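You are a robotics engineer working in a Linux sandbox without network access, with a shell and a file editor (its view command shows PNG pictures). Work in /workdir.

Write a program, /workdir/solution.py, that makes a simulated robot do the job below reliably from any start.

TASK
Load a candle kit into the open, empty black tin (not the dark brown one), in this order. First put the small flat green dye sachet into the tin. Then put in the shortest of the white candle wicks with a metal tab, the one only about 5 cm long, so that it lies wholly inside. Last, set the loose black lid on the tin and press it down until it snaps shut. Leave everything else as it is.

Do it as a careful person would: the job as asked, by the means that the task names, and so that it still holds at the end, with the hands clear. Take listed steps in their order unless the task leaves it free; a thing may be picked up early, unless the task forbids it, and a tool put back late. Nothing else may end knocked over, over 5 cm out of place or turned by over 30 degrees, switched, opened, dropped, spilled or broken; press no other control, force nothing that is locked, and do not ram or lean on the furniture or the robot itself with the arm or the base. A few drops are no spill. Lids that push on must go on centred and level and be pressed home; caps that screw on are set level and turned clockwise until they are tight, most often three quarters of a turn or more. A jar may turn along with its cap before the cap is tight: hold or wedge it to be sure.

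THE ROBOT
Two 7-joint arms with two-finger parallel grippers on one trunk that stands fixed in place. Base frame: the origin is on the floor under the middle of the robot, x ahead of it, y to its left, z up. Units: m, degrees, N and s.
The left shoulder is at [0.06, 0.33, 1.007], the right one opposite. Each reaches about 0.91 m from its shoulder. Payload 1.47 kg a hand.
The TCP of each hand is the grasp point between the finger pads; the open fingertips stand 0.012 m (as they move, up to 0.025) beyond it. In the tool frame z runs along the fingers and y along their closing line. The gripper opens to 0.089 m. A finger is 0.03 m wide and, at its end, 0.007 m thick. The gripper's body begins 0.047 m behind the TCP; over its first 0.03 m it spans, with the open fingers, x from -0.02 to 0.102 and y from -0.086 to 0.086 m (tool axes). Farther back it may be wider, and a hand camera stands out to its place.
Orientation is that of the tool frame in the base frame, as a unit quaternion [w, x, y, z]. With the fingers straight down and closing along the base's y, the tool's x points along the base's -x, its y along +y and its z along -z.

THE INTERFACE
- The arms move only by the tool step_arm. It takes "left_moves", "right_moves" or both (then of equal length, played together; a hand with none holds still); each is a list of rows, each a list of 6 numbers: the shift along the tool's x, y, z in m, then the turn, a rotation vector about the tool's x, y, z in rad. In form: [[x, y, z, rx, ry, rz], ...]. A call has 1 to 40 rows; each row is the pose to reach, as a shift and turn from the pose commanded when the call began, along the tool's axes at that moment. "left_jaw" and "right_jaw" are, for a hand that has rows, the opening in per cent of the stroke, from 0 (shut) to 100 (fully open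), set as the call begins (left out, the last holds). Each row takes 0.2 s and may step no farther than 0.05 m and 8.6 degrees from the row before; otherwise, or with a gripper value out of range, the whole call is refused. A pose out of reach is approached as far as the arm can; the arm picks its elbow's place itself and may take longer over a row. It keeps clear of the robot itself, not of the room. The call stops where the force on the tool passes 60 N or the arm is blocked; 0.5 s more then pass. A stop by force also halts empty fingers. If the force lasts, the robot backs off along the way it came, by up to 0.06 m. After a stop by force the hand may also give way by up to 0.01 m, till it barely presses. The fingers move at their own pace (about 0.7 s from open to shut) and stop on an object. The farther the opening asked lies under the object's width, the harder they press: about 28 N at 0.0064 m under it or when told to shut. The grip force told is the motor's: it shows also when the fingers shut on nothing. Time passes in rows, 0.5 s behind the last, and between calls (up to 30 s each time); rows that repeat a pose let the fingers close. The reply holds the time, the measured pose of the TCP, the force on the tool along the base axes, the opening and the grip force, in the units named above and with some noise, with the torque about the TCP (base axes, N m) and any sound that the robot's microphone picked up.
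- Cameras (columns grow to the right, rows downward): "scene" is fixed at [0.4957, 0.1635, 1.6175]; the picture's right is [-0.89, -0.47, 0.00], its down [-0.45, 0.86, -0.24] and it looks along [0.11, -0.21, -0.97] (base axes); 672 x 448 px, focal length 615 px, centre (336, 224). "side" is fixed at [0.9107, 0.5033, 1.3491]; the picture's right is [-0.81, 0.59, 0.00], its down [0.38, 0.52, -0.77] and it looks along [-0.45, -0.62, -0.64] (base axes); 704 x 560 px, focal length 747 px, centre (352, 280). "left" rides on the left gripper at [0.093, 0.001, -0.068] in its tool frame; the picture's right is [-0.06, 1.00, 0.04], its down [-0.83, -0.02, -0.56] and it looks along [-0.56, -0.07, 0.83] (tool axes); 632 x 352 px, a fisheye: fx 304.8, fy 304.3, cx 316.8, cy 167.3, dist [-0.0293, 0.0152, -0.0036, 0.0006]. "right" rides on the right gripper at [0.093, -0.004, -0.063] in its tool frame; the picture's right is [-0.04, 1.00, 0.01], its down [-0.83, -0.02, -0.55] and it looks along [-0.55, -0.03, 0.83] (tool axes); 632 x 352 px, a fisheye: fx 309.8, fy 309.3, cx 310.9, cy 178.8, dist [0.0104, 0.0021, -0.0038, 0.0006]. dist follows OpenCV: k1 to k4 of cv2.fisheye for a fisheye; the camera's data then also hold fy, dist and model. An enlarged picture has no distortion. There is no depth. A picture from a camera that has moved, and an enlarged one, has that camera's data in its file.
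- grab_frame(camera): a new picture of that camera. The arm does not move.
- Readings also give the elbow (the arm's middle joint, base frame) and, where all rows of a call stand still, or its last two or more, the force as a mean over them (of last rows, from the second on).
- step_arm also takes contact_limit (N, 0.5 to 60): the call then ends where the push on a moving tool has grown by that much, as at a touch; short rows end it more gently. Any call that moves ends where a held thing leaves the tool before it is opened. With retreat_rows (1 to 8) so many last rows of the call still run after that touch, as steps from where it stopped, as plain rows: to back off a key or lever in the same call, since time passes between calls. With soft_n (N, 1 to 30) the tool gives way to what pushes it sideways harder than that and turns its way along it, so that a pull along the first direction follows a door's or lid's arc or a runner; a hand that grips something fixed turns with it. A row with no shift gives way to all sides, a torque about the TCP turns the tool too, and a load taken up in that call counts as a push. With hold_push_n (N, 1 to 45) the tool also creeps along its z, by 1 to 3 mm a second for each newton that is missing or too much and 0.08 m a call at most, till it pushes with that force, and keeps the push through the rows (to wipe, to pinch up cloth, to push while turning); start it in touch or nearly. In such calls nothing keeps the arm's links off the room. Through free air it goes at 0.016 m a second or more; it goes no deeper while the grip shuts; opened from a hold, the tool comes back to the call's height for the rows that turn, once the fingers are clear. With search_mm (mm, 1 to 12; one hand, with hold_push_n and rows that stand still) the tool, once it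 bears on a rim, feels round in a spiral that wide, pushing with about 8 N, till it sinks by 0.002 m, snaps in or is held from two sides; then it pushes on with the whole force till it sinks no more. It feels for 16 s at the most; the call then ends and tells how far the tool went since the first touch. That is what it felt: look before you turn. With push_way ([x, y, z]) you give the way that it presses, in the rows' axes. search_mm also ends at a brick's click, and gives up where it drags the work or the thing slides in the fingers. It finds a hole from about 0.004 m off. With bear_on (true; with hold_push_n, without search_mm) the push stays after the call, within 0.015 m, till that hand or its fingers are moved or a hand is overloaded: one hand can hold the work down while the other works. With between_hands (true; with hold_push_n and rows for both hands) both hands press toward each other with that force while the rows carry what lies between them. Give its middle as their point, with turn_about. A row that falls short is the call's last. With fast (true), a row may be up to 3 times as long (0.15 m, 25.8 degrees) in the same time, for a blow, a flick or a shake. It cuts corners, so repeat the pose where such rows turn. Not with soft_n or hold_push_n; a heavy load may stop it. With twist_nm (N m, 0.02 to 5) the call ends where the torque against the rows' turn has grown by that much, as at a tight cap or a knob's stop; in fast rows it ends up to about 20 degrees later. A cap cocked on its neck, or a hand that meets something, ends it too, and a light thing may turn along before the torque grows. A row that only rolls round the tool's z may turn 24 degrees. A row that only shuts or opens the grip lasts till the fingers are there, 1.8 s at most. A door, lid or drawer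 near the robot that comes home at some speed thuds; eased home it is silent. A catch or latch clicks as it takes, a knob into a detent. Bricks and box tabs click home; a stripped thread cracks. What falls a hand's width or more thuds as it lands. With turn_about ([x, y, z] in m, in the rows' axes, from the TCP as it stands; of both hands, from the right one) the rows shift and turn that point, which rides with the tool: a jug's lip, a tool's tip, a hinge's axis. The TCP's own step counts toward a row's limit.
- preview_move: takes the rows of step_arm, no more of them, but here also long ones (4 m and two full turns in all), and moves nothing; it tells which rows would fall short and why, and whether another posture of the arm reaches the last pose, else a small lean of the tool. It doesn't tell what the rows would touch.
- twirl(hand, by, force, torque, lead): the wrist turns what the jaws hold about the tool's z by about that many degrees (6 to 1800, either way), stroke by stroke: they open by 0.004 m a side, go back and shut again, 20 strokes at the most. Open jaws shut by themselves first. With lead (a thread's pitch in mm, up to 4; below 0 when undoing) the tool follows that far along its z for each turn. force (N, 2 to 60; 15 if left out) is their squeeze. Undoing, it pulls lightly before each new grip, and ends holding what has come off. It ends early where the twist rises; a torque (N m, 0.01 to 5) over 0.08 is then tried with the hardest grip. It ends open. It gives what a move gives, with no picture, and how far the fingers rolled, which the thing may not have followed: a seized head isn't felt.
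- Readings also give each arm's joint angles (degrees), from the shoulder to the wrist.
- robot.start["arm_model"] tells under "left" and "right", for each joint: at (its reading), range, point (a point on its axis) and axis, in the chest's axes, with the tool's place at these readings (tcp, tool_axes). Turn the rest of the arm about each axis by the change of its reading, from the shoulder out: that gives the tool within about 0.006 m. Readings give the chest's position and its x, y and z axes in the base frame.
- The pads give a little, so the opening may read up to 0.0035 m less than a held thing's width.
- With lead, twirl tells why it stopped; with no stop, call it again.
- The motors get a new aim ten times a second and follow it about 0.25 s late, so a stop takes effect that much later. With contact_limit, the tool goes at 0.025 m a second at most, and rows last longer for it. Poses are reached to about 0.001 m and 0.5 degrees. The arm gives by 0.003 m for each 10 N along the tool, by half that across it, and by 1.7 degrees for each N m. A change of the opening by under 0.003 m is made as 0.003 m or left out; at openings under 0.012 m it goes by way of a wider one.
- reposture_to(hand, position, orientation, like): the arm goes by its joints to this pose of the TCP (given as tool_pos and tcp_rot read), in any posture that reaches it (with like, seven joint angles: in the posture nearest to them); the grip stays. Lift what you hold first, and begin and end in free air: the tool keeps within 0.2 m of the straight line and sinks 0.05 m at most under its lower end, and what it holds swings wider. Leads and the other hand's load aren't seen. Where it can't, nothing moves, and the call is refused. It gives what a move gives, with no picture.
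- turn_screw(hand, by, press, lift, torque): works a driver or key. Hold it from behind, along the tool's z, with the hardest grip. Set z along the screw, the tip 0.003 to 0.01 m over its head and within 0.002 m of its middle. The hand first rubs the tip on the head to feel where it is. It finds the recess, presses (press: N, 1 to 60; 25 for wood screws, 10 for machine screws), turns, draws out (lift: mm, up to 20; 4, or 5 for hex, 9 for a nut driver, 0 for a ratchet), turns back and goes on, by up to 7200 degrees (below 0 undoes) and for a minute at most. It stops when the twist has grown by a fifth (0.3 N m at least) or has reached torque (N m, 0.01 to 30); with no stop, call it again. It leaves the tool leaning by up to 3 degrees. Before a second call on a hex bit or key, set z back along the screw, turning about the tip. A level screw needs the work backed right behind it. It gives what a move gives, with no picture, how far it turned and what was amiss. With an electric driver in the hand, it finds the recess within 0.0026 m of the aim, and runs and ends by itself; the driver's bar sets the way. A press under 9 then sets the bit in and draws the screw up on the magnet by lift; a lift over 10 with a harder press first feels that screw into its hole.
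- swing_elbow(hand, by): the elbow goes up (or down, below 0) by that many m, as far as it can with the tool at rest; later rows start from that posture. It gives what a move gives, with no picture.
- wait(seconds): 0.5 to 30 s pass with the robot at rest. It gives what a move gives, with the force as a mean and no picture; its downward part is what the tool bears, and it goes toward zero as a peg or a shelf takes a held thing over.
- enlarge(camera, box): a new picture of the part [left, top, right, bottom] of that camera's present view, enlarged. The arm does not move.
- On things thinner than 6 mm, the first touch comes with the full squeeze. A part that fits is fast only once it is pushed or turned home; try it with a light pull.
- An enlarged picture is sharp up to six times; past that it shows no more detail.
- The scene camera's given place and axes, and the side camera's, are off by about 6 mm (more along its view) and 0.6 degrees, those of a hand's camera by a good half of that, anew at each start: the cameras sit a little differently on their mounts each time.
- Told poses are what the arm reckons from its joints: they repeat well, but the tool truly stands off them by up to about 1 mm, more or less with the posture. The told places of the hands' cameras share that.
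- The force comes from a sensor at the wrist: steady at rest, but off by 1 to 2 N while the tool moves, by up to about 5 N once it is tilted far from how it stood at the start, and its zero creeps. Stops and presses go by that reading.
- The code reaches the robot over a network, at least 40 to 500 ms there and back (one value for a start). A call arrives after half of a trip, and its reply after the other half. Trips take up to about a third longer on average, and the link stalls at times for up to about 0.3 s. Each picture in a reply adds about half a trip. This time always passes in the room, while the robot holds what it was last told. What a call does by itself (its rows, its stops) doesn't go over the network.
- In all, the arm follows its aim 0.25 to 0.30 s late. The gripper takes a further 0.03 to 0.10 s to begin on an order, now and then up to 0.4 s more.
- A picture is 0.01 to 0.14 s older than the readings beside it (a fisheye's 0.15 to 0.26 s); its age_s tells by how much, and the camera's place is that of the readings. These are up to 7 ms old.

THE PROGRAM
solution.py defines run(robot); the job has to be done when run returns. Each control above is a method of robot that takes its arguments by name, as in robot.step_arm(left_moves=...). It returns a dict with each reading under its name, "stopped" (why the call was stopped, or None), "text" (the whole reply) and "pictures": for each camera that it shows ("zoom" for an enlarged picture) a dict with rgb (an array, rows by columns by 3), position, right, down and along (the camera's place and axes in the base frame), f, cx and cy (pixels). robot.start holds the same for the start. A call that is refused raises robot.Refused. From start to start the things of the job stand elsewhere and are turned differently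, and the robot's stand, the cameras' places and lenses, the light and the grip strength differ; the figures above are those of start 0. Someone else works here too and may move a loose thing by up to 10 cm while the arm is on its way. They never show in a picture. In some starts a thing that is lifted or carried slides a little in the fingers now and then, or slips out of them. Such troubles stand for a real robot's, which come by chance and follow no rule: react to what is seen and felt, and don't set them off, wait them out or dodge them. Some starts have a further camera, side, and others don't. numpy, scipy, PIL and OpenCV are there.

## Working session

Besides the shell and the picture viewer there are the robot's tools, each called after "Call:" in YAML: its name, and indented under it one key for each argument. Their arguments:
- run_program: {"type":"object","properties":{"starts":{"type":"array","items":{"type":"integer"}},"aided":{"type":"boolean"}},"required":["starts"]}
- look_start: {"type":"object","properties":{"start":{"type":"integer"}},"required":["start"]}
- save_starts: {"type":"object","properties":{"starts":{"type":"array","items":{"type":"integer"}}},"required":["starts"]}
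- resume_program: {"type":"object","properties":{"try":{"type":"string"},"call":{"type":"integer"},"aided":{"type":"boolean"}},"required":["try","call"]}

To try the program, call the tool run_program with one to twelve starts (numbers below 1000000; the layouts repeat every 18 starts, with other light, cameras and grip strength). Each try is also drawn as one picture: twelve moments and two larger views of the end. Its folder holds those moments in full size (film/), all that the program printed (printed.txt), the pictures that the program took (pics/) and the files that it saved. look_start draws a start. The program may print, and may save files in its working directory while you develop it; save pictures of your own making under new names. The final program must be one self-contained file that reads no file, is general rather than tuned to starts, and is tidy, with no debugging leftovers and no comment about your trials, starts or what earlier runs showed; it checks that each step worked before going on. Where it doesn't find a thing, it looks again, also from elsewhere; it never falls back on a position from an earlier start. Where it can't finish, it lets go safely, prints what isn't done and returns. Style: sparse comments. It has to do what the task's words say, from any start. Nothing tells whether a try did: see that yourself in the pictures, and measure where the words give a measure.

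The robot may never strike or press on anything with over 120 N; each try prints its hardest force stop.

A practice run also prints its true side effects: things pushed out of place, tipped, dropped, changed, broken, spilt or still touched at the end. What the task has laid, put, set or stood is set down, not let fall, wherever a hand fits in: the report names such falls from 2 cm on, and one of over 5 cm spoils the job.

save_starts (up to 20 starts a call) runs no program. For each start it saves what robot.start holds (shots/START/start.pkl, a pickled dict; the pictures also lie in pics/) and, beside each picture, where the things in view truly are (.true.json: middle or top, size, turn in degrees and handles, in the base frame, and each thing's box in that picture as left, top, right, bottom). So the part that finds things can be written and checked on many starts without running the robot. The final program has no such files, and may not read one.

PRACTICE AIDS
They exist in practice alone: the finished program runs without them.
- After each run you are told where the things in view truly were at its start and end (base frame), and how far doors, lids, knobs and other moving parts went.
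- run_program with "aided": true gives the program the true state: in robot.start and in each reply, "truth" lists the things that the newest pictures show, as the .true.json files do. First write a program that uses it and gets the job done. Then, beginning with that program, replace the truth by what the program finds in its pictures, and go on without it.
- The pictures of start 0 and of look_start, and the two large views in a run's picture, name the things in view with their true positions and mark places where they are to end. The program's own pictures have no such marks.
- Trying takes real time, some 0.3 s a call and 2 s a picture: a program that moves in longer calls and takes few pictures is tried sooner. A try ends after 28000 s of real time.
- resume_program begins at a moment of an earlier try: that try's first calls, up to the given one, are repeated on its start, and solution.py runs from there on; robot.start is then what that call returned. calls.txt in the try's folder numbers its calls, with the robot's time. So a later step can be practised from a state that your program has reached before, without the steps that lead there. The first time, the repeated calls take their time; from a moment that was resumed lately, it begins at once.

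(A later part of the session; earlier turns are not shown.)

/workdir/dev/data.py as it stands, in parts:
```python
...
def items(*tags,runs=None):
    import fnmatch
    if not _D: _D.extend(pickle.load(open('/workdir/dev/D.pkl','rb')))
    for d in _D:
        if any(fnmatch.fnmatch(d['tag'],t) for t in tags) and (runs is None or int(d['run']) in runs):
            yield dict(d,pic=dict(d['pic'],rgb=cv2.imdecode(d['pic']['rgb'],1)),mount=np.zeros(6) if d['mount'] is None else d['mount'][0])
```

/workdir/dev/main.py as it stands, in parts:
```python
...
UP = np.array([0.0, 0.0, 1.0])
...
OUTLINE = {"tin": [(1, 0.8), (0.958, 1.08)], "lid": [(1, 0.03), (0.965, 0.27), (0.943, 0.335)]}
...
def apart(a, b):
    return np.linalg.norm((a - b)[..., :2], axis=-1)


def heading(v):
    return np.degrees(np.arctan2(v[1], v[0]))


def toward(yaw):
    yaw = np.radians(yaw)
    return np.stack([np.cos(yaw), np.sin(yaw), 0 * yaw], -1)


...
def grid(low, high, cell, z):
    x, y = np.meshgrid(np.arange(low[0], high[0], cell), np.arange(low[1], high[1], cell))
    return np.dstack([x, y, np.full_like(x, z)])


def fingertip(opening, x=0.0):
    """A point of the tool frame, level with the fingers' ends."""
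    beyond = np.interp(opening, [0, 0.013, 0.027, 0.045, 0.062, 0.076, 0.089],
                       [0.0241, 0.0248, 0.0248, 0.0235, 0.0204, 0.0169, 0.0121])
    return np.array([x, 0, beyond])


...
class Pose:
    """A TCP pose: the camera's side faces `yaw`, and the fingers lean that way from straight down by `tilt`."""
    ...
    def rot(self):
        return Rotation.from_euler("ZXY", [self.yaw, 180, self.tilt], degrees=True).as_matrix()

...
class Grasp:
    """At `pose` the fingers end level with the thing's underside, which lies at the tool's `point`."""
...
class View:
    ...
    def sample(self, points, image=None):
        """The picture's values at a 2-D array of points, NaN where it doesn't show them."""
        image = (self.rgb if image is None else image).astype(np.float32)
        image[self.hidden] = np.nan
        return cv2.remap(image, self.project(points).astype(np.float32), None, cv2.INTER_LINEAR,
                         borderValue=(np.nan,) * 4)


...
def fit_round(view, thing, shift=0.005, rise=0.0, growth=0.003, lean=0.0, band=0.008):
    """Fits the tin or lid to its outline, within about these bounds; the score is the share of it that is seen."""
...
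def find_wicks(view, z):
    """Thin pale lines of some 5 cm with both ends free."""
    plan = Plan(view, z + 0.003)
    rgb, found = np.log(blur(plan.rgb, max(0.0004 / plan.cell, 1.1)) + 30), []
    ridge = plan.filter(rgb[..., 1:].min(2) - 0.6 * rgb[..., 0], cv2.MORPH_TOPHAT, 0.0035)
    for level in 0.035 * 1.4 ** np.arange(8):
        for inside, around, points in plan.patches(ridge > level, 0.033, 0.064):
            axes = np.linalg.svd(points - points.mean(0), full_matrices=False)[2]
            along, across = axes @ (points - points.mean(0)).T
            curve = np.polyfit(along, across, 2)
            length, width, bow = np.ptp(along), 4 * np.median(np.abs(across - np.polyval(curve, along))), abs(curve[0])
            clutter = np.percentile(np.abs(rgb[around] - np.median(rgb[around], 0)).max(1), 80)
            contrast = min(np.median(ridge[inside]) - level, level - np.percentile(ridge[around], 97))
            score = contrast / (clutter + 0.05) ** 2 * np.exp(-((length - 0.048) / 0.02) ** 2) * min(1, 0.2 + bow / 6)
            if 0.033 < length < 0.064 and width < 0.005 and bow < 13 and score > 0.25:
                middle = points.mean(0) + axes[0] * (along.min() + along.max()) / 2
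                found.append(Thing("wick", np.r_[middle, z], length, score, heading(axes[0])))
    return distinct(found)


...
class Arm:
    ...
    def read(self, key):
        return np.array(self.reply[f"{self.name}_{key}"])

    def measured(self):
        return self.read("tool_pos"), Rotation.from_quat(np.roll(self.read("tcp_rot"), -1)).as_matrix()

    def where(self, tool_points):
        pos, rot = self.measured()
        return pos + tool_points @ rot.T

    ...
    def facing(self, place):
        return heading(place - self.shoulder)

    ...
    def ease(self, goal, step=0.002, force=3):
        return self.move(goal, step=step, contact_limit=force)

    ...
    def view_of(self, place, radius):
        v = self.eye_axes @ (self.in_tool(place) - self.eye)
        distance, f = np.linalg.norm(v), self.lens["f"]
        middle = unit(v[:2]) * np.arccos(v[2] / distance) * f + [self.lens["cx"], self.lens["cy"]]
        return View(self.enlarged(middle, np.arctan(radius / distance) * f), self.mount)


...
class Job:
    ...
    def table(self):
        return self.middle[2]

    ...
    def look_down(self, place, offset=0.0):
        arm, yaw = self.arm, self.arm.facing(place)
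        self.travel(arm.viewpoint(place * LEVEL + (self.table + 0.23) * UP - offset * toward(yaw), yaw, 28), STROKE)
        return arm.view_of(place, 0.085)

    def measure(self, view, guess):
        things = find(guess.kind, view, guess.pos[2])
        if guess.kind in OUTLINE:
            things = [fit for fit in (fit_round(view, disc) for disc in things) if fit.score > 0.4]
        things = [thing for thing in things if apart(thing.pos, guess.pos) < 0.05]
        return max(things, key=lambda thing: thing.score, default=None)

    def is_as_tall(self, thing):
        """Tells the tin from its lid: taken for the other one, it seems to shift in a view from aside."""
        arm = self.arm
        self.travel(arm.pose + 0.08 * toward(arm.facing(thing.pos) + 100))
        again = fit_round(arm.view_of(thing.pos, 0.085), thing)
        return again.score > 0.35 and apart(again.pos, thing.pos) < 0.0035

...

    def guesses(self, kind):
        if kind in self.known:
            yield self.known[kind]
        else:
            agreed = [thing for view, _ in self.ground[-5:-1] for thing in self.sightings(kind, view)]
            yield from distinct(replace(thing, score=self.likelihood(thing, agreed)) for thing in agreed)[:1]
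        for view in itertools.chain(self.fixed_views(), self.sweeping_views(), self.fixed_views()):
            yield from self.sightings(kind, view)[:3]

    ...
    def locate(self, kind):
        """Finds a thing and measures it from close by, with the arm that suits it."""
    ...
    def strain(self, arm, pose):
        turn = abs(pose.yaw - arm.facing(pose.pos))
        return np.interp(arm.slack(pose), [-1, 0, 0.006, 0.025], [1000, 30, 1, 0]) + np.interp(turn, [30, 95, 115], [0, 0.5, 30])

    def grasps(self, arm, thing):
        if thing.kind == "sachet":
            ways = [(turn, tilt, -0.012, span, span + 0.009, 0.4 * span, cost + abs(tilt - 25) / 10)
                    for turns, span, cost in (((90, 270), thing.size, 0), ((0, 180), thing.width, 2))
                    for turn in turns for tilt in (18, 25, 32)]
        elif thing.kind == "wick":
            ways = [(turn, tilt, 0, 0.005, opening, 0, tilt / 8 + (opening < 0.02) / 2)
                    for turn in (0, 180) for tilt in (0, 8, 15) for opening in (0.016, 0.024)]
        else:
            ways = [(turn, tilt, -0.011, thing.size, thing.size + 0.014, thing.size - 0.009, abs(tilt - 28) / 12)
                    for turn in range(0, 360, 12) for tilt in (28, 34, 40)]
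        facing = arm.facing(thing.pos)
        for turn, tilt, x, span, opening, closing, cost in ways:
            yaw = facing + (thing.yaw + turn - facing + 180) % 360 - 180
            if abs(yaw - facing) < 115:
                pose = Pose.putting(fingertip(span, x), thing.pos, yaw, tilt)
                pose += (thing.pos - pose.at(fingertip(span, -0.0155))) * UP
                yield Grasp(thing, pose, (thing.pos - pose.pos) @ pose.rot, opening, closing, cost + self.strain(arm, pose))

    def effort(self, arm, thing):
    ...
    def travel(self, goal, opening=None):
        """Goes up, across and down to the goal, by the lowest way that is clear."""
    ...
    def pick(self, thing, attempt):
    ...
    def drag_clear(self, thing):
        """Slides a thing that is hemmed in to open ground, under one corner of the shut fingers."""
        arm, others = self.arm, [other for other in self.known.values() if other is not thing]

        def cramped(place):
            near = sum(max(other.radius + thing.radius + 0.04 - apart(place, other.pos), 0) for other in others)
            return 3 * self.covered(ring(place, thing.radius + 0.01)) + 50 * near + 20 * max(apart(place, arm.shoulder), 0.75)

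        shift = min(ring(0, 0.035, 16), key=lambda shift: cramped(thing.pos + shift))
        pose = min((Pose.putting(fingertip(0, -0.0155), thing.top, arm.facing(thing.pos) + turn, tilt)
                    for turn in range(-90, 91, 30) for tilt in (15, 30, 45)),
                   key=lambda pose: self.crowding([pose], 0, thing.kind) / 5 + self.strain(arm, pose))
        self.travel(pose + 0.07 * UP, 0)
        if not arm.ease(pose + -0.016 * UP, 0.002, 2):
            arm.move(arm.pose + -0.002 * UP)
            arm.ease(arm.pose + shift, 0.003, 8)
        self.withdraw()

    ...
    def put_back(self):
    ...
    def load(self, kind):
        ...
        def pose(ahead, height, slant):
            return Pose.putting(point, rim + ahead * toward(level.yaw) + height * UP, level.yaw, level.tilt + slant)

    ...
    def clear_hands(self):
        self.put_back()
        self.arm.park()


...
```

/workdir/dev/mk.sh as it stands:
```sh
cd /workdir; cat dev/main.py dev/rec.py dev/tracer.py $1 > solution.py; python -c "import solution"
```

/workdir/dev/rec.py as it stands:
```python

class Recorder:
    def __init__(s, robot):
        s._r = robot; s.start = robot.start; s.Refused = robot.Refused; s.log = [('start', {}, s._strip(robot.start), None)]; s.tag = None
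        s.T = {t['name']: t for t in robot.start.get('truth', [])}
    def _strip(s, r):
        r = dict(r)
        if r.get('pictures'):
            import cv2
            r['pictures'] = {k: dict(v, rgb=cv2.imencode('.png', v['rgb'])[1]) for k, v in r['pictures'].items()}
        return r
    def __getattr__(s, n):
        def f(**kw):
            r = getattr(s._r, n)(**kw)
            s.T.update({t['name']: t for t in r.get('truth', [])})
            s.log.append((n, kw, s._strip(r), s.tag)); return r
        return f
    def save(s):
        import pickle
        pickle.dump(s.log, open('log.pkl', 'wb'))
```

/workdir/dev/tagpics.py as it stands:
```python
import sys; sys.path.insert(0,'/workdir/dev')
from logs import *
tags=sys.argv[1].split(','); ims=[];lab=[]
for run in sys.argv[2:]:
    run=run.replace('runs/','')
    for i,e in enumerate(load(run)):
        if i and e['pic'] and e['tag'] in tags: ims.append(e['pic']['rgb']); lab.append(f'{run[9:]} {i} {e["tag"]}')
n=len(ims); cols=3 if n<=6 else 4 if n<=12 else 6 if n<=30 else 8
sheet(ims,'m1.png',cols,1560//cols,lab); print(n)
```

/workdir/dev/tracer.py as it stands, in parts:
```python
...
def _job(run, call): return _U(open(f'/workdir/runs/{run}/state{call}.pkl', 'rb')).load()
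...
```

```bash
cd /workdir; python - <<'E'
import json,glob,collections
N=collections.defaultdict(list)
for f in glob.glob('shots/*/pics/*.true.json'):
    d=json.load(open(f)); d=d if isinstance(d,list) else d.get('things',d)
    for t in d: N[t['name']].append(t)
print(', '.join(f'{k}({len(v)})' for k,v in N.items()))
for k,v in N.items():
    if 'wick' in k:
        import numpy as np
        c=np.array([t['centre'] for t in v]); print(k,v[0].get('size'),c.min(0),c.max(0))
E
for s in 72 74 79; do echo == $s; grep -vE '^ *[0-9]* *\. |=fit' runs/027_start$s/trace.txt | grep -E 'pick|=carry|=place|=is_inside|=seat|tuck|drag|survey|=locate' | cut -c1-120; done
```

```text
green dye sachet(144), black tin(144), very short tabbed candle wick(144), scale unit key(128), scale tare key(128), white paper serviette(96), scale power key(124), dark blue rag(120), white kitchen scale(76), wick sticker(40), wooden craft stick(84), black tin lid(52), purple wax bowl(16), waxy gold tin(24), thermometer unit key(4), probe sheath(12), thermometer power key(4), probe thermometer(8), crumpled tissue(20), gold tin lid(4)
very short tabbed candle wick [0.046, 0.012, 0.011] [ 0.461 -0.406  0.68 ] [0.674 0.259 0.799]
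wick sticker [0.015, 0.016, 0.001] [ 0.692 -0.385  0.677] [0.811 0.269 0.796]
== 72
  3 survey  [[ 0.7975 -0.086   0.672 ]
 36 =locate  -> <tin [0.5826 0.1092 0.718 ] d63.4 s1.00 y0>
 38  survey  [[0.753  0.1018 0.718 ]
 58 =locate  -> <sachet [0.7529 0.103  0.718 ] d33.2 s0.04 y104>
 60 =locate  -> <tin [0.5828 0.1113 0.718 ] d64.4 s0.97 y0>
 62 =locate  -> <sachet [0.7528 0.1027 0.718 ] d33.3 s0.04 y104>
 62 pick  <sachet [0.7528 0.1027 0.718 ] d33.3 s0.04 y104> 0
 68 =pick  -> True
 71  =carry_over_tin  -> False
 71 =place_sachet  -> False
 79  =locate  -> <tin [0.5831 0.1115 0.7202] d63.7 s0.97 y0>
 79 =is_inside  -> False
 88 =locate  -> <sachet [0.6615 0.1097 0.7202] d33.0 s0.04 y89>
 88 pick  <sachet [0.6615 0.1097 0.7202] d33.0 s0.04 y89> 1
 94 =pick  -> True
 97  =carry_over_tin  -> True
100 =place_sachet  -> True
103  =locate  -> <tin [0.583  0.1116 0.7203] d63.8 s0.98 y0>
103 =is_inside  -> True
105 =locate  -> <wick [ 0.6287 -0.0656  0.7203] d47.1 s10.63 y132>
105 pick  <wick [ 0.6287 -0.0656  0.7203] d47.1 s10.63 y132> 0
111 =pick  -> True
114  =carry_over_tin  -> False
114 =place_wick  -> False
122  =locate  -> <tin [0.582  0.1186 0.7206] d63.7 s1.00 y0>
122 =is_inside  -> False
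124 =locate  -> <wick [ 0.6322 -0.0644  0.7206] d47.0 s10.68 y122>
124 pick  <wick [ 0.6322 -0.0644  0.7206] d47.0 s10.68 y122> 1
130 =pick  -> True
133  =carry_over_tin  -> True
141 =place_wick  -> True
144  =locate  -> <tin [0.582  0.1188 0.7208] d63.6 s0.97 y0>
144 =is_inside  -> True
148 =locate  -> <lid [ 0.7892 -0.0575  0.7208] d65.3 s1.00 y0>
148 pick  <lid [ 0.7892 -0.0575  0.7208] d65.3 s1.00 y0> 0
155 =pick  -> True
165  =seat_lid  -> True
== 74
  3 survey  [[ 0.6625 -0.1245  0.7237]
 32 =locate  -> <tin [ 0.6657 -0.1296  0.7677] d67.3 s1.00 y0>
 34 =locate  -> <sachet [ 0.6842 -0.0202  0.7677] d34.8 s0.05 y30>
 34 pick  <sachet [ 0.6842 -0.0202  0.7677] d34.8 s0.05 y30> 0
 40 =pick  -> True
 43  =carry_over_tin  -> False
 43 =place_sachet  -> False
 51  =locate  -> <tin [ 0.6657 -0.1299  0.7668] d67.6 s1.00 y0>
 51 =is_inside  -> False
 53 =locate  -> <sachet [ 0.6654 -0.0308  0.7668] d34.9 s0.05 y31>
 53 pick  <sachet [ 0.6654 -0.0308  0.7668] d34.9 s0.05 y31> 1
 59 =pick  -> True
 62  =carry_over_tin  -> True
 65 =place_sachet  -> True
 68  =locate  -> <tin [ 0.6658 -0.1298  0.7669] d67.6 s1.00 y0>
 68 =is_inside  -> True
 73 =locate  -> <wick [0.6221 0.0803 0.7669] d50.1 s8.13 y2>
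 73 pick  <wick [0.6221 0.0803 0.7669] d50.1 s8.13 y2> 0
 79 =pick  -> True
 82  =carry_over_tin  -> True
 90 =place_wick  -> True
 93  =locate  -> <tin [ 0.6648 -0.1304  0.7671] d67.5 s1.00 y0>
 93 =is_inside  -> True
 97 =locate  -> <lid [ 0.8203 -0.166   0.7671] d70.0 s1.00 y0>
 97 pick  <lid [ 0.8203 -0.166   0.7671] d70.0 s1.00 y0> 0
104 =pick  -> True
114  =seat_lid  -> True
== 79
  3 survey  [[ 0.811  -0.008   0.6773]
 36 =locate  -> <tin [0.6141 0.1365 0.7193] d63.9 s0.94 y0>
 38 =locate  -> <sachet [0.709  0.1718 0.7193] d33.2 s0.05 y168>
 38 pick  <sachet [0.709  0.1718 0.7193] d33.2 s0.05 y168> 0
 44 =pick  -> True
 47  =carry_over_tin  -> False
 47 =place_sachet  -> False
 55  =locate  -> <tin [0.6139 0.1366 0.7207] d63.5 s1.00 y0>
 55 =is_inside  -> False
 57 =locate  -> <sachet [0.6929 0.1743 0.7207] d32.8 s0.05 y173>
 57 pick  <sachet [0.6929 0.1743 0.7207] d32.8 s0.05 y173> 1
 63 =pick  -> True
 66  =carry_over_tin  -> True
 69 =place_sachet  -> True
 72  =locate  -> <tin [0.6139 0.1368 0.721 ] d63.4 s1.00 y0>
 72 =is_inside  -> True
 74 =locate  -> <wick [0.5916 0.0561 0.721 ] d47.0 s4.30 y112>
 74 pick  <wick [0.5916 0.0561 0.721 ] d47.0 s4.30 y112> 0
 80 =pick  -> True
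 83  =carry_over_tin  -> True
 91 =place_wick  -> True
 94  =locate  -> <tin [0.6139 0.1361 0.7212] d63.3 s1.00 y0>
 94 =is_inside  -> True
 98 =locate  -> <lid [ 0.7901 -0.0111  0.7212] d65.3 s1.00 y0>
 98 pick  <lid [ 0.7901 -0.0111  0.7212] d65.3 s1.00 y0> 0
105 =pick  -> True
115  =seat_lid  -> True
```

```bash
cd /workdir; sed -n '/^ 62 pick/,/^ 77 /p' runs/027_start72/trace.txt | cut -c1-150;  sed -n '/^ 34 pick/,/^ 44 /p' runs/027_start74/trace.txt | cut -c1-150; sed -n '/^ 38 pick/,/^ 48 /p' runs/027_start79/trace.txt | cut -c1-150; sed -n '/^111 =pick/,/^115 /p' runs/027_start72/trace.txt | cut -c1-150; python dev/tagpics.py carry_over_tin runs/027_start7[2-9] runs/027_start8*
```

```text
 62 pick  <sachet [0.7528 0.1027 0.718 ] d33.3 s0.04 y104> 0
 62  reach_for  <G <[0.7534 0.1029 0.7466] y14 t25> o42 c0.0>
 63   . l <[0.7123 0.0928 0.8372] y14 t25> e[ 0.2 -0.4  0.1] F[ 0.7  0.2 -0.2] w42.4/0.0  
 64   . l <[0.7534 0.1029 0.7556] y14 t25> e[-0.2  0.2  0.2] F[0.4 0.4 0.2] w42.4/0.1  
 65   . l <[0.7534 0.1029 0.7326] y14 t25> e[ 0.1 -0.4 15.6] F[0.6 0.5 0.4] w42.4/0.3  STOP ): the force on the tool changed by as muc
 65   set_table  0.7201912472840942
 65  =reach_for  -> True
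 65  pinch  <G <[0.7534 0.1029 0.7488] y14 t25> o42 c0.0> 0
 66   . l <[0.7534 0.1029 0.7462] y14 t25> e[-0.2  0.   2. ] F[0.8 0.5 2.9] w42.4/0.2  
 67   . l <[0.7534 0.1029 0.7462] y14 t25> e[0.5 0.3 3.1] F[1.1 0.9 4.4] w13.5/0.8  
 67  =pinch  -> True
 68  . l <[0.7534 0.1029 0.7568] y14 t25> e[-1.1  0.4 -0.3] F[0.8 0.3 0.3] w13.5/0.4  
 68 =pick  -> True
 68 place_sachet 
 68  carry_over_tin  <[0.5834 0.111  0.8081] y-23 t25>
 69   . l <[0.7534 0.1029 0.8081] y14 t25> e[-0.5  0.3  0.2] F[0.9 0.7 0. ] w13.5/0.4  
 70   . l <[0.5834 0.111  0.8081] y-23 t25> e[ 0.  -0.1 -0.7] F[ 0.8  0.1 -0.1] w13.2/0.1  
 71   =fit  <tin [0.5828 0.1113 0.7202] d64.4 s0.97 y0> 0.005 0.001 0.0003 -> <tin [0.5835 0.1112 0.72  ] d64.0 s0.57 y0>
 71  =carry_over_tin  -> False
 71 =place_sachet  -> False
 71 put_back 
 72  . l <[0.7534 0.1029 0.8038] y14 t25> e[-1.1  0.4 -0.4] F[ 0.8  0.4 -0.2] w13.2/0.1  
 73  . l <[0.7534 0.1029 0.7498] y14 t25> e[0.  0.7 0.1] F[ 0.6  0.2 -0.5] w13.2/0.0  
 74  . l <[0.7534 0.1029 0.7498] y14 t25> e[-0.2  0.5 -0.1] F[ 0.5  0.  -0.3] w42.4/0.1  
 75  . l <[0.7534 0.1029 0.7558] y14 t25> e[ 0.   0.4 -0.4] F[ 0.7  0.2 -0.3] w42.4/0.1  
 76  . l <[0.7221 0.0952 0.8249] y14 t25> e[-1.1 -0.1 -0.6] F[ 0.9  0.7 -0.3] w42.1/0.0  
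 76 is_inside  sachet False
 76  locate  tin
 76   inspect  <tin [0.5828 0.1113 0.7202] d64.4 s0.97 y0>
 77    . l <[0.7221 0.0952 0.8508] y14 t25> e[-0.2 -0.2  0.2] F[0.6 0.1 0.3] w88.8/0.0  
 34 pick  <sachet [ 0.6842 -0.0202  0.7677] d34.8 s0.05 y30> 0
 34  reach_for  <G <[ 0.6845 -0.0208  0.7962] y-60 t25> o44 c0.4>
 35   . r <[0.6637 0.016  0.8868] y-60 t25> e[-0.3 -0.   0.3] F[0.4 0.1 0.2] w44.4/0.1  
 36   . r <[ 0.6845 -0.0208  0.8052] y-60 t25> e[ 0.3 -0.2  0.2] F[0.5 0.4 0.7] w44.4/0.1  
 37   . r <[ 0.6845 -0.0208  0.7822] y-60 t25> e[ 0.2  0.2 12.5] F[0.3 0.2 1.2] w44.4/0.9  STOP d): the force on the tool changed by as mu
 37   set_table  0.7667686763926513
 37  =reach_for  -> True
 37  pinch  <G <[ 0.6845 -0.0208  0.7953] y-60 t25> o44 c0.4> 0
 38   . r <[ 0.6845 -0.0208  0.7927] y-60 t25> e[0.1 0.2 2.1] F[0.8 0.8 3.5] w44.4/0.0  
 39   . r <[ 0.6845 -0.0208  0.7927] y-60 t25> e[1.1 1.5 5.5] F[0.3 0.6 7. ] w15.2/2.0  
 39  =pinch  -> True
 40  . r <[ 0.6845 -0.0208  0.8033] y-60 t25> e[-0.4  0.5 -0.1] F[-0.2 -0.1  0.3] w14.0/0.1  
 40 =pick  -> True
 40 place_sachet 
 40  carry_over_tin  <[ 0.6663 -0.1294  0.8562] y18 t25>
 41   . r <[ 0.6845 -0.0208  0.8562] y-60 t25> e[-0.2 -0.1 -0.5] F[ 0.5  0.8 -0.6] w14.4/0.0  
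 42   . r <[ 0.6663 -0.1294  0.8562] y18 t25> e[-0.1 -0.   0.8] F[0.  0.4 0. ] w14.4/0.2  
 43   =fit  <tin [ 0.6657 -0.1296  0.7668] d67.3 s1.00 y0> 0.005 0.001 0.0003 -> <tin [ 0.6667 -0.1295  0.7673] d67.7 s0.60 y0>
 43  =carry_over_tin  -> False
 43 =place_sachet  -> False
 43 put_back 
 44  . r <[ 0.6845 -0.0208  0.8503] y-60 t25> e[-0.2 -0.2  0. ] F[0.7 0.3 0.7] w14.4/0.0  
 38 pick  <sachet [0.709  0.1718 0.7193] d33.2 s0.05 y168> 0
 38  reach_for  <G <[0.7089 0.1712 0.7479] y-102 t25> o42 c0.4>
 39   . l <[0.7174 0.2126 0.8386] y-102 t25> e[ 0.7  0.1 -0.4] F[-0.4  0.3 -0.2] w42.5/0.0  
 40   . l <[0.7089 0.1712 0.7569] y-102 t25> e[-0.4 -0.   0.2] F[-0.7  0.2 -0.2] w42.5/0.2  
 41   . l <[0.7089 0.1712 0.7339] y-102 t25> e[ 0.1 -0.2 14.8] F[-0.5 -0.1  0.4] w42.5/0.0  STOP ): the force on the tool changed by as muc
 41   set_table  0.7206644054930791
 41  =reach_for  -> True
 41  pinch  <G <[0.7089 0.1712 0.7493] y-102 t25> o42 c0.4> 0
 42   . l <[0.7089 0.1712 0.7467] y-102 t25> e[ 0.2 -0.2  1.9] F[-1.7  0.4  3.5] w42.5/0.1  
 43   . l <[0.7089 0.1712 0.7467] y-102 t25> e[1.9 0.8 5.3] F[1.  0.3 6.1] w12.8/0.0  
 43  =pinch  -> True
 44  . l <[0.7089 0.1712 0.7573] y-102 t25> e[-0.6  0.1  0.1] F[-0.2  0.4 -0.2] w12.8/0.1  
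 44 =pick  -> True
 44 place_sachet 
 44  carry_over_tin  <[0.6146 0.1363 0.8083] y-19 t25>
 45   . l <[0.7089 0.1712 0.8083] y-102 t25> e[-0.7  0.2 -0.4] F[-0.5  0.1 -0.4] w12.8/0.0  
 46   . l <[0.6146 0.1363 0.8083] y-19 t25> e[-0.5 -0.1  0. ] F[ 0.  -0.2 -0.2] w12.8/0.0  
 47   =fit  <tin [0.6141 0.1365 0.7207] d63.9 s0.94 y0> 0.005 0.001 0.0003 -> <tin [0.6147 0.1369 0.7205] d63.6 s0.62 y0>
 47  =carry_over_tin  -> False
 47 =place_sachet  -> False
 47 put_back 
 48  . l <[0.7089 0.1712 0.8043] y-102 t25> e[-0.2  0.5  0. ] F[-0.3  0.1 -0.2] w12.8/0.1  
111 =pick  -> True
111 place_wick 
111  carry_over_tin  <[0.5776 0.1139 0.7996] y-23 t14>
112   . l <[ 0.6287 -0.0656  0.7996] y-48 t0> e[ 0.1 -0.5  0.5] F[ 0.3  0.1 -0.3] w1.9/18.4  
113   . l <[0.5776 0.1139 0.7996] y-23 t14> e[ 0.9 -0.3  0.3] F[ 0.5  0.3 -0.1] w1.9/18.2  
114   =fit  <tin [0.583  0.1116 0.7206] d63.8 s0.98 y0> 0.005 0.001 0.0003 -> <tin [0.582 0.123 0.721] d63.8 s0.71 y0>
114  =carry_over_tin  -> False
114 =place_wick  -> False
114 put_back 
115  . l <[ 0.6287 -0.0656  0.8   ] y-48 t0> e[0.2 0.4 0. ] F[ 0.5  0.2 -0.3] w1.9/18.4  
23
```

View /workdir/pics/m1.png

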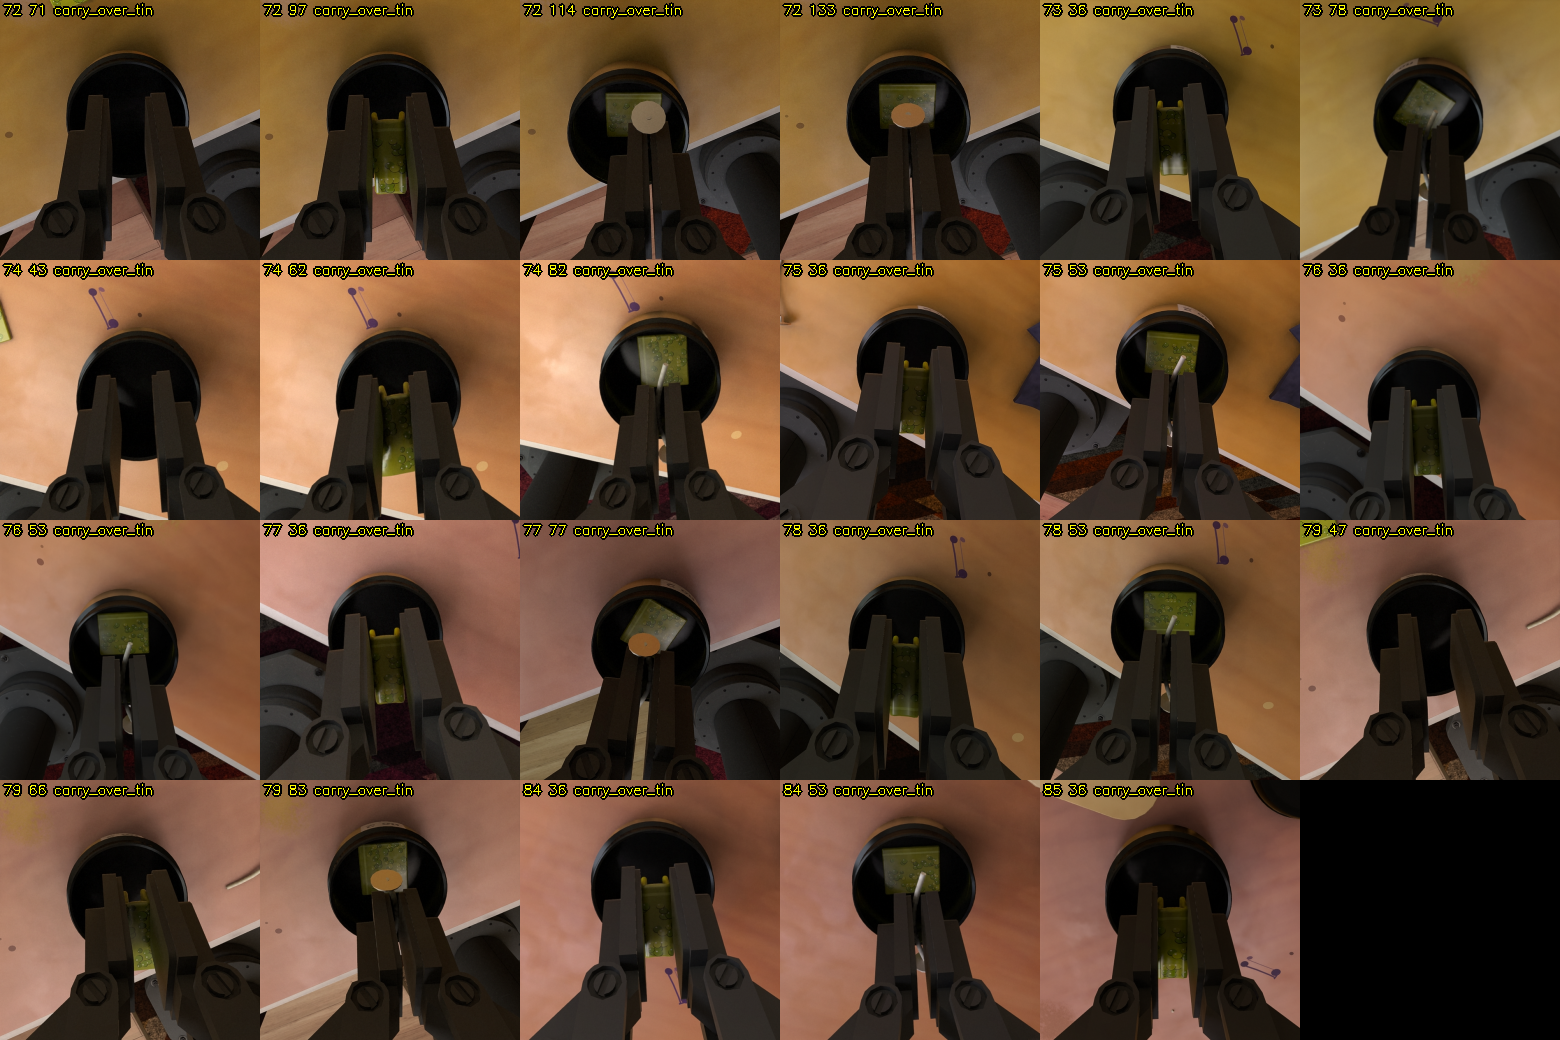

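```bash
cd /workdir; cat > /tmp/p1.py <<'E'
import sys,glob,re,pickle; import numpy as np
from scipy.spatial.transform import Rotation as R
for run in sorted(sum([glob.glob(f'runs/{a}_*') for a in sys.argv[1:]],[])):
    tr=open(f'{run}/trace.txt').read(); L=pickle.load(open(f'{run}/log.pkl','rb'))
    for m in re.finditer(r'^ *(\d+) +pinch  <G <\[([^\]]*)\] y(-?\d+) t(\d+)> o(4\d|3\d)[^>]*> (\d)',tr,re.M):
        c=int(m[1]); p=np.array(m[2].split(),float); n='left' if 'left_moves' in L[c+1][1] else 'right'
        face=np.degrees(np.arctan2(p[1]-(0.33 if n=='left' else -0.33),p[0]-0.06))
        ok=re.search(r'=carry_over_tin  -> (\w+)',tr[m.end():])
        roll=[np.degrees(R.from_quat(np.roll(L[k][2][n+'_tcp_rot'],-1)).as_matrix()[2,1]) for k in (c-1,c,c+1,c+2)]
        z=[1000*(L[k][2][n+'_tool_pos'][2]-L[c][2][n+'_tool_pos'][2]) for k in (c+1,c+2)]
        print(run[14:],n[0],'turn %4d'%(int(m[3])-face),'t',m[4],'try',m[6],'roll',np.round(roll,2),'dz',np.round(z,1),'Fz',[L[k][2][n+'_force'][2] for k in (c-1,c+1,c+2)],'grip',[L[k][2][n+'_grip_force'] for k in (c+2,c+3,c+4)],ok and ok[1])
E
python /tmp/p1.py 016 017 025 027
```

```text
55 r turn  -58 t 25 try 0 roll [-0.12 -0.12 -0.09  0.02] dz [-10.1 -10.2] Fz [-0.4, -0.2, 2.6] grip [0.0, 9.3, 9.5] True
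56 r turn  -87 t 25 try 0 roll [-0.19 -0.05 -0.03 -0.05] dz [-10.8 -10.8] Fz [-0.5, -0.2, 2.1] grip [1.0, 1.8, 0.7] True
54 l turn   32 t 25 try 0 roll [-0.03 -0.   -0.    0.03] dz [-10.1 -10.1] Fz [0.9, 1.2, 3.7] grip [0.5, 3.6, 3.5] True
57 r turn    8 t 25 try 0 roll [-0.15  0.19  0.19  0.08] dz [-10.4 -10.4] Fz [-0.1, 0.0, 2.8] grip [0.8, 5.1, 4.6] True
58 r turn   81 t 25 try 0 roll [-0.12  0.11  0.11  0.18] dz [-9.7 -9.7] Fz [0.3, 0.5, 3.0] grip [0.0, 1.5, 0.0] False
58 r turn   80 t 25 try 1 roll [-0.    0.22  0.22 -0.06] dz [-9.  -9.2] Fz [0.5, 0.7, 4.6] grip [0.4, 0.6, 0.4] True
59 r turn   -8 t 25 try 0 roll [ 0.19  0.02  0.05 -0.05] dz [-9.8 -9.9] Fz [-0.2, 0.0, 2.8] grip [0.0, 10.8, 10.2] True
60 r turn  -17 t 25 try 0 roll [ 0.    0.    0.   -0.02] dz [-8.8 -9.1] Fz [0.4, 0.3, 4.2] grip [0.4, 4.4, 4.9] False
60 r turn  -17 t 25 try 1 roll [0.01 0.01 0.01 0.01] dz [-10.4 -10.4] Fz [0.4, 0.9, 6.1] grip [0.7, 4.1, 1.7] False
61 l turn  -88 t 25 try 0 roll [-0.22 -0.22 -0.22  0.22] dz [-10.3 -10.5] Fz [-0.5, 0.3, 3.1] grip [0.2, 1.0, 0.8] True
62 l turn   10 t 25 try 0 roll [-0.08 -0.08  0.   -0.01] dz [0.  1.4] Fz [0.7, 3.5, 5.8] grip [1.5, 0.8, 0.0] True
63 r turn  -21 t 25 try 0 roll [-0.22 -0.1  -0.11  0.01] dz [0.  1.6] Fz [-0.1, 2.9, 5.3] grip [1.2, 0.5, 0.1] True
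64 r turn  -77 t 25 try 0 roll [-0.21 -0.21  0.38  0.06] dz [-0.3  0.8] Fz [-0.1, 3.3, 6.6] grip [8.8, 8.2, 8.7] True
65 l turn  -20 t 25 try 0 roll [ 0.09  0.09  0.05 -0.08] dz [0.  1.3] Fz [0.4, 3.2, 5.2] grip [5.6, 6.1, 6.2] True
66 r turn  -58 t 25 try 0 roll [ 0.19  0.19 -0.31 -0.55] dz [0.2 3.5] Fz [0.7, 3.7, 8.9] grip [0.0, 0.0, 0.0] False
66 r turn  -56 t 25 try 1 roll [-0.14 -0.14 -0.01 -0.01] dz [-0.1  1.1] Fz [0.6, 3.3, 8.1] grip [0.7, 0.4, 0.4] True
68 r turn    7 t 25 try 0 roll [0.07 0.03 0.23 0.04] dz [-0.1  1.6] Fz [0.3, 3.1, 5.2] grip [5.1, 5.5, 5.2] True
69 r turn   71 t 25 try 0 roll [-0.04  0.02  0.1   0.13] dz [-0.1  1.4] Fz [0.1, 2.9, 4.6] grip [0.0, 5.4, 4.5] True
70 r turn  -51 t 25 try 0 roll [0.04 0.04 0.03 0.02] dz [0.  1.6] Fz [1.4, 3.9, 7.0] grip [4.0, 4.0, 3.6] True
71 r turn  -81 t 25 try 0 roll [-0.32 -0.13  0.12 -0.22] dz [-0.4  0.9] Fz [0.2, 4.2, 5.7] grip [7.2, 7.0, 7.6] True
72 l turn   32 t 25 try 0 roll [ 0.05  0.05 -0.11  0.07] dz [0.  1.1] Fz [0.2, 2.9, 4.4] grip [0.8, 0.4, 0.4] False
72 l turn   19 t 25 try 1 roll [ 0.14  0.03 -0.    0.02] dz [-0.1  1.1] Fz [0.1, 3.1, 4.0] grip [0.6, 0.3, 0.3] True
73 r turn  -58 t 25 try 0 roll [-0.23 -0.15  0.33 -0.07] dz [0.3 1.4] Fz [-0.4, 2.6, 4.3] grip [7.7, 8.2, 7.7] True
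74 r turn  -86 t 25 try 0 roll [-0.04 -0.04 -0.23 -0.59] dz [0.1 3.5] Fz [0.7, 3.5, 7.0] grip [2.0, 0.1, 0.0] False
74 r turn    4 t 25 try 1 roll [-0.33 -0.33  0.18  0.12] dz [-0.1  1. ] Fz [0.0, 2.9, 4.8] grip [1.1, 0.5, 1.0] True
75 r turn    8 t 25 try 0 roll [-0.13 -0.13 -0.16  0.03] dz [0. 1.] Fz [0.0, 3.1, 5.0] grip [10.0, 10.4, 10.0] True
76 r turn   81 t 25 try 0 roll [ 0.03  0.03  0.1  -0.03] dz [-0.1  1. ] Fz [-0.5, 3.2, 5.6] grip [10.1, 9.7, 9.9] True
77 r turn   -7 t 25 try 0 roll [ 0.05  0.05 -0.    0.05] dz [0.  1.1] Fz [0.2, 2.7, 5.3] grip [1.8, 0.0, 0.5] True
78 r turn  -17 t 25 try 0 roll [-0.13 -0.13 -0.11 -0.05] dz [0.  0.9] Fz [-0.1, 3.3, 4.6] grip [7.6, 7.3, 7.4] True
79 l turn  -88 t 25 try 0 roll [ 0.15  0.15  0.08 -0.6 ] dz [-0.1  3.3] Fz [-0.2, 3.5, 6.1] grip [0.0, 0.1, 0.0] False
79 l turn    6 t 25 try 1 roll [-0.27 -0.24  0.   -0.02] dz [-0.2  0.5] Fz [-0.6, 2.8, 4.4] grip [11.4, 12.1, 11.3] True
84 r turn  -58 t 25 try 0 roll [-0.13 -0.13 -0.03 -0.03] dz [-0.1  1.3] Fz [0.1, 3.2, 5.5] grip [6.8, 6.1, 6.6] True
85 r turn   73 t 18 try 0 roll [0.01 0.01 0.1  0.19] dz [0.  1.3] Fz [0.3, 3.5, 6.7] grip [5.0, 4.9, 5.0] True
```

```bash
cd /workdir; python - <<'E'
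s=open('dev/main.py').read()
def rep(a,b):
    global s
    assert s.count(a)==1,(s.count(a),a)
    s=s.replace(a,b)
rep("((0, 180), thing.width, 2))","((0, 180), thing.width, 1))")
rep('''                yield Grasp(thing, pose, (thing.pos - pose.pos) @ pose.rot, opening, closing, cost + self.strain(arm, pose))
''','''                if thing.kind == "sachet":  # A hand turned across the arm rolls as it bears on the table.
                    cost += max(abs(yaw - facing) - 35, 0) / 12
                yield Grasp(thing, pose, (thing.pos - pose.pos) @ pose.rot, opening, closing, cost + self.strain(arm, pose))
''')
rep('''            if 0.033 < length < 0.064 and width < 0.005 and bow < 13 and score > 0.25:
''','''            _, green, blue = colour = np.median(plan.rgb[inside], 0)
            white = green > 0.85 * blue and (plan.cell > 0.0004 or colour.min() > 0.55 * colour.max())
            if white and 0.033 < length < 0.064 and width < 0.005 and bow < 13 and score > 0.25:
''')
old=s[s.index('    def is_as_tall(self, thing):'):s.index('    def guesses(self, kind):')]
new='''    def confirm(self, thing):
        """Looks from aside: what isn't at the height it is taken for, as the lid for the tin, then seems to shift."""
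        arm = self.arm
        self.travel(arm.pose + 0.08 * toward(arm.facing(thing.pos) + 100))
        view = arm.view_of(thing.pos, 0.085)
        if thing.kind in OUTLINE:
            again = fit_round(view, thing)
            return again.score > 0.35 and apart(again.pos, thing.pos) < 0.0035
        again = self.measure(view, thing)
        return again is not None and apart(again.pos, thing.pos) < 0.007

    def inspect(self, guess):
        for offset in (0, 0.06):
            view = self.look_down(guess.pos, offset)
            thing = self.measure(view, guess)
            if thing and apart(thing.pos, guess.pos) > 0.025:
                view = self.look_down(thing.pos, offset)
                thing = self.measure(view, thing)
            if thing:
                self.view, last = view, self.known.get(thing.kind)
                familiar = last and apart(thing.pos, last.pos) < 0.02
                return thing if familiar or self.confirm(thing) else None

'''
rep(old,new)
rep('''        self.travel(pose + 0.07 * UP, 0)
        if not arm.ease(pose + -0.016 * UP, 0.002, 2):
''','''        if self.travel(pose + 0.07 * UP, 0) and not arm.ease(pose + -0.016 * UP, 0.002, 2):
''')
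open('dev/main.py','w').write(s)
t=open('dev/tracer.py').read().replace('is_as_tall','confirm'); open('dev/tracer.py','w').write(t)
E
ls runs/027_start7[24679]/state* ; cat > dev/sync.py <<'E'
def _sync(job, robot, name=None):
    for arm in job.arms:
        arm.reply = robot.start
        if arm.name == (name or job.arm.name):
            job.arm = arm
            pos, arm.rot = arm.measured(); arm.pose = Pose(pos, heading(arm.rot[:, 0]), np.degrees(np.arcsin(arm.rot[2, 0])))
def _find(robot, cands):
    import pickle
    for run, call in cands:
        r = pickle.load(open(f'/workdir/runs/{run}/log.pkl', 'rb'))[call][2]
        if all(np.allclose(r[k], robot.start[k], atol=0.004) for k in ('left_tool_pos', 'right_tool_pos')):
            job = _job(run, call); _sync(job, robot); return job
E
cat dev/sync.py > dev/x4.py; cat >> dev/x4.py <<'E'
def _run(robot):
    job = _find(robot, [('027_start72', 36), ('027_start74', 32), ('027_start79', 36)])
    g0 = Job.grasps
    for share in (0.4, 0.34, 0.28) * 3:
        def grasps(self, arm, thing):
            for g in g0(self, arm, thing):
                g.closing *= share / 0.4; yield g
        Job.grasps = grasps
        t = job.locate('sachet'); arm = job.arm
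        if not job.pick(t, 0): print('no pick'); continue
        g = job.held; f = [float(arm.read('grip_force'))]
        job.travel(replace(g.pose + np.array([-0.05, 0.0, 0.06]), yaw=g.pose.yaw - 30)); f.append(float(arm.read('grip_force')))
        view = arm.view_of(arm.where(fingertip(0)), 0.05)
        _, green, blue = view.sample(arm.where(grid([-0.024, -0.003], [0, 0.003], 0.0005, fingertip(0)[2]))).transpose(2, 0, 1)
        print(share, f'size {t.size*1000:.1f}x{t.width*1000:.1f} span {g.opening*1000-9:.1f} turn {g.pose.yaw-arm.facing(t.pos):.0f} w {arm.read("gripper_width")*1000:.1f}', f, np.mean(green - blue > 4 + 0.3 * green).round(2))
        job.put_back()
    job.clear_hands()
E
sh dev/mk.sh dev/x4.py
```

```text
runs/027_start72/state103.pkl
runs/027_start72/state144.pkl
runs/027_start72/state172.pkl
runs/027_start72/state36.pkl
runs/027_start74/state121.pkl
runs/027_start74/state32.pkl
runs/027_start74/state68.pkl
runs/027_start74/state93.pkl
runs/027_start76/state25.pkl
runs/027_start76/state42.pkl
runs/027_start76/state64.pkl
runs/027_start76/state92.pkl
runs/027_start77/state118.pkl
runs/027_start77/state25.pkl
runs/027_start77/state42.pkl
runs/027_start77/state88.pkl
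runs/027_start79/state122.pkl
runs/027_start79/state36.pkl
runs/027_start79/state72.pkl
runs/027_start79/state94.pkl
```

Call:
resume_program:
  try: "027_start74"
  call: 32

```text
start 74: the program crashed; ended at 55 s after 0 calls; force stops 0; side effects: none; picture: runs/028_start74/film.png
truly, at the start (base frame, m): green dye sachet middle [0.684, -0.02, 0.768], turned 29.0 degrees; black tin middle [0.665, -0.13, 0.785], turned 48.0 degrees; very short tabbed candle wick middle [0.622, 0.077, 0.77], turned 2.0 degrees; scale unit key middle [0.719, 0.274, 0.79], slid to -0.0 (shut 0.0, open 0.001); scale tare key middle [0.718, 0.294, 0.79], slid to -0.0 (shut 0.0, open 0.001); scale power key middle [0.718, 0.315, 0.79], slid to -0.0 (shut 0.0, open 0.001); white paper serviette middle [0.774, 0.137, 0.769], its own corners [[0.702, 0.166, 0.767], [0.71, 0.173, 0.767], [0.839, 0.179, 0.768], [0.83, 0.186, 0.768]], 53% lying open; dark blue rag middle [0.734, -0.289, 0.774], its own corners [[0.64, -0.231, 0.769], [0.687, -0.212, 0.771], [0.833, -0.29, 0.769], [0.806, -0.243, 0.769]], 55% lying open
truly, at the end (base frame, m): green dye sachet middle [0.684, -0.02, 0.768], turned 29.0 degrees; black tin middle [0.665, -0.13, 0.785], turned 48.0 degrees; very short tabbed candle wick middle [0.622, 0.077, 0.77], turned 2.0 degrees; black tin lid middle [0.82, -0.166, 0.773], turned -65.0 degrees; dark blue rag middle [0.734, -0.289, 0.774], its own corners [[0.64, -0.231, 0.769], [0.687, -0.212, 0.771], [0.833, -0.29, 0.769], [0.806, -0.243, 0.769]], 55% lying open; white paper serviette middle [0.774, 0.137, 0.769], its own corners [[0.702, 0.166, 0.767], [0.71, 0.173, 0.767], [0.839, 0.179, 0.768], [0.83, 0.186, 0.768]], 53% lying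 open; wooden craft stick middle [0.919, -0.012, 0.827], turned -134.0 degrees; wick sticker middle [0.867, 0.106, 0.767], turned -91.0 degrees; thermometer power key middle [0.929, -0.114, 0.781], slid to -0.0 (shut 0.0, open 0.001); probe thermometer middle [0.93, -0.17, 0.774], turned 32.0 degrees; thermometer unit key middle [0.93, -0.152, 0.781], slid to -0.0 (shut 0.0, open 0.001); scale unit key middle [0.719, 0.274, 0.79], slid to -0.0 (shut 0.0, open 0.001); wooden craft stick middle [0.948, 0.038, 0.828], turned 142.0 degrees; wooden craft stick middle [0.94, 0.069, 0.83], turned -145.0 degrees; purple wax bowl middle [0.949, 0.018, 0.797], turned -22.0 degrees; wooden craft stick middle [0.971, -0.016, 0.83], turned -138.0 degrees
truly, parts that move: scale unit key slides from 0 (shut) to 1 (open) mm: -0 at the start, -0 to -0 on the way, -0 at the end; scale tare key slides from 0 (shut) to 1 (open) mm: -0 at the start, -0 to -0 on the way, -0 at the end; scale power key slides from 0 (shut) to 1 (open) mm: -0 at the start, -0 to -0 on the way, -0 at the end; thermometer unit key slides from 0 (shut) to 1 (open) mm: -0 at the start, -0 to -0 on the way, -0 at the end; thermometer power key slides from 0 (shut) to 1 (open) mm: -0 at the start, -0 to -0 on the way, -0 at the end
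calls 1 picks 0 lineups 0 presses 0 tucks 0 drags 0
Traceback (most recent call last):
  File "solution.py", line 1155, in run
    try: _run(r)
         ~~~~^^^
  File "solution.py", line 1188, in _run
    job = _find(robot, [('027_start72', 36), ('027_start74', 32), ('027_start79', 36)])
  File "solution.py", line 1185, in _find
    if all(np.allclose(r[k], robot.start[k], atol=0.004) for k in ('left_tool_pos', 'right_tool_pos')):
       ~~~^^^^^^^^^^^^^^^^^^^^^^^^^^^^^^^^^^^^^^^^^^^^^^^^^^^^^^^^^^^^^^^^^^^^^^^^^^^^^^^^^^^^^^^^^^^^
  File "solution.py", line 1185, in <genexpr>
    if all(np.allclose(r[k], robot.start[k], atol=0.004) for k in ('left_tool_pos', 'right_tool_pos')):
                       ~^^^
KeyError: 'left_tool_pos'
```

Call:
resume_program:
  try: "027_start72"
  call: 36

```text
start 72: the program crashed; ended at 72 s after 0 calls; force stops 0; side effects: none; picture: runs/029_start72/film.png
truly, at the start (base frame, m): green dye sachet middle [0.754, 0.102, 0.721], turned -76.0 degrees; black tin middle [0.584, 0.111, 0.738], turned -15.0 degrees; very short tabbed candle wick middle [0.631, -0.064, 0.724], turned 131.0 degrees; dark blue rag middle [0.699, -0.179, 0.727], its own corners [[0.607, -0.13, 0.723], [0.651, -0.11, 0.724], [0.792, -0.174, 0.723], [0.764, -0.132, 0.723]], 55% lying open; scale unit key middle [0.638, 0.307, 0.742], slid to -0.0 (shut 0.0, open 0.001); scale tare key middle [0.637, 0.327, 0.742], slid to -0.0 (shut 0.0, open 0.001); scale power key middle [0.637, 0.346, 0.742], slid to -0.0 (shut 0.0, open 0.001); black tin lid middle [0.79, -0.058, 0.726], turned -145.0 degrees; waxy gold tin middle [0.854, -0.194, 0.74], turned -134.0 degrees; white paper serviette middle [0.711, 0.222, 0.722], its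 own corners [[0.642, 0.245, 0.721], [0.649, 0.253, 0.721], [0.769, 0.266, 0.722], [0.76, 0.271, 0.721]], 53% lying open; probe sheath middle [0.88, -0.114, 0.727], turned 102.0 degrees; white kitchen scale middle [0.713, 0.363, 0.737], turned -89.0 degrees
truly, at the end (base frame, m): green dye sachet middle [0.754, 0.102, 0.721], turned -76.0 degrees; black tin middle [0.584, 0.111, 0.738], turned -15.0 degrees; very short tabbed candle wick middle [0.631, -0.064, 0.724], turned 131.0 degrees; wax crumb middle [0.669, 0.131, 0.721], turned 4.0 degrees; wax crumb middle [0.695, 0.127, 0.722], turned 52.0 degrees; scale unit key middle [0.638, 0.307, 0.742], slid to -0.0 (shut 0.0, open 0.001); scale tare key middle [0.637, 0.327, 0.742], slid to -0.0 (shut 0.0, open 0.001); white paper serviette middle [0.711, 0.222, 0.722], its own corners [[0.642, 0.245, 0.721], [0.649, 0.253, 0.721], [0.769, 0.266, 0.722], [0.76, 0.271, 0.721]], 53% lying open; scale power key middle [0.637, 0.346, 0.742], slid to -0.0 (shut 0.0, open 0.001); white kitchen scale middle [0.713, 0.363, 0.737], turned -89.0 degrees; wick sticker middle [0.808, 0.208, 0.721], turned -136.0 degrees; black tin lid middle [0.79, -0.058, 0.726], turned -145.0 degrees; wooden craft stick middle [0.856, 0.092, 0.777], turned -131.0 degrees; wax crumb middle [0.827, 0.235, 0.722], turned -67.0 degrees; dark blue rag middle [0.699, -0.179, 0.727], its own corners [[0.607, -0.13, 0.723], [0.651, -0.11, 0.724], [0.792, -0.174, 0.723], [0.764, -0.132, 0.723]], 55% lying open; wooden craft stick middle [0.871, 0.169, 0.78], turned -141.0 degrees
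truly, parts that move: scale unit key slides from 0 (shut) to 1 (open) mm: -0 at the start, -0 to -0 on the way, -0 at the end; scale tare key slides from 0 (shut) to 1 (open) mm: -0 at the start, -0 to -0 on the way, -0 at the end; scale power key slides from 0 (shut) to 1 (open) mm: -0 at the start, -0 to -0 on the way, -0 at the end; lighter button slides from 0 (shut) to 4 (open) mm: -0 at the start, -0 to -0 on the way, -0 at the end
calls 1 picks 0 lineups 0 presses 0 tucks 0 drags 0
Traceback (most recent call last):
  File "solution.py", line 1155, in run
    try: _run(r)
         ~~~~^^^
  File "solution.py", line 1188, in _run
    job = _find(robot, [('027_start72', 36), ('027_start74', 32), ('027_start79', 36)])
  File "solution.py", line 1185, in _find
    if all(np.allclose(r[k], robot.start[k], atol=0.004) for k in ('left_tool_pos', 'right_tool_pos')):
       ~~~^^^^^^^^^^^^^^^^^^^^^^^^^^^^^^^^^^^^^^^^^^^^^^^^^^^^^^^^^^^^^^^^^^^^^^^^^^^^^^^^^^^^^^^^^^^^
  File "solution.py", line 1185, in <genexpr>
    if all(np.allclose(r[k], robot.start[k], atol=0.004) for k in ('left_tool_pos', 'right_tool_pos')):
                       ~^^^
KeyError: 'left_tool_pos'
```

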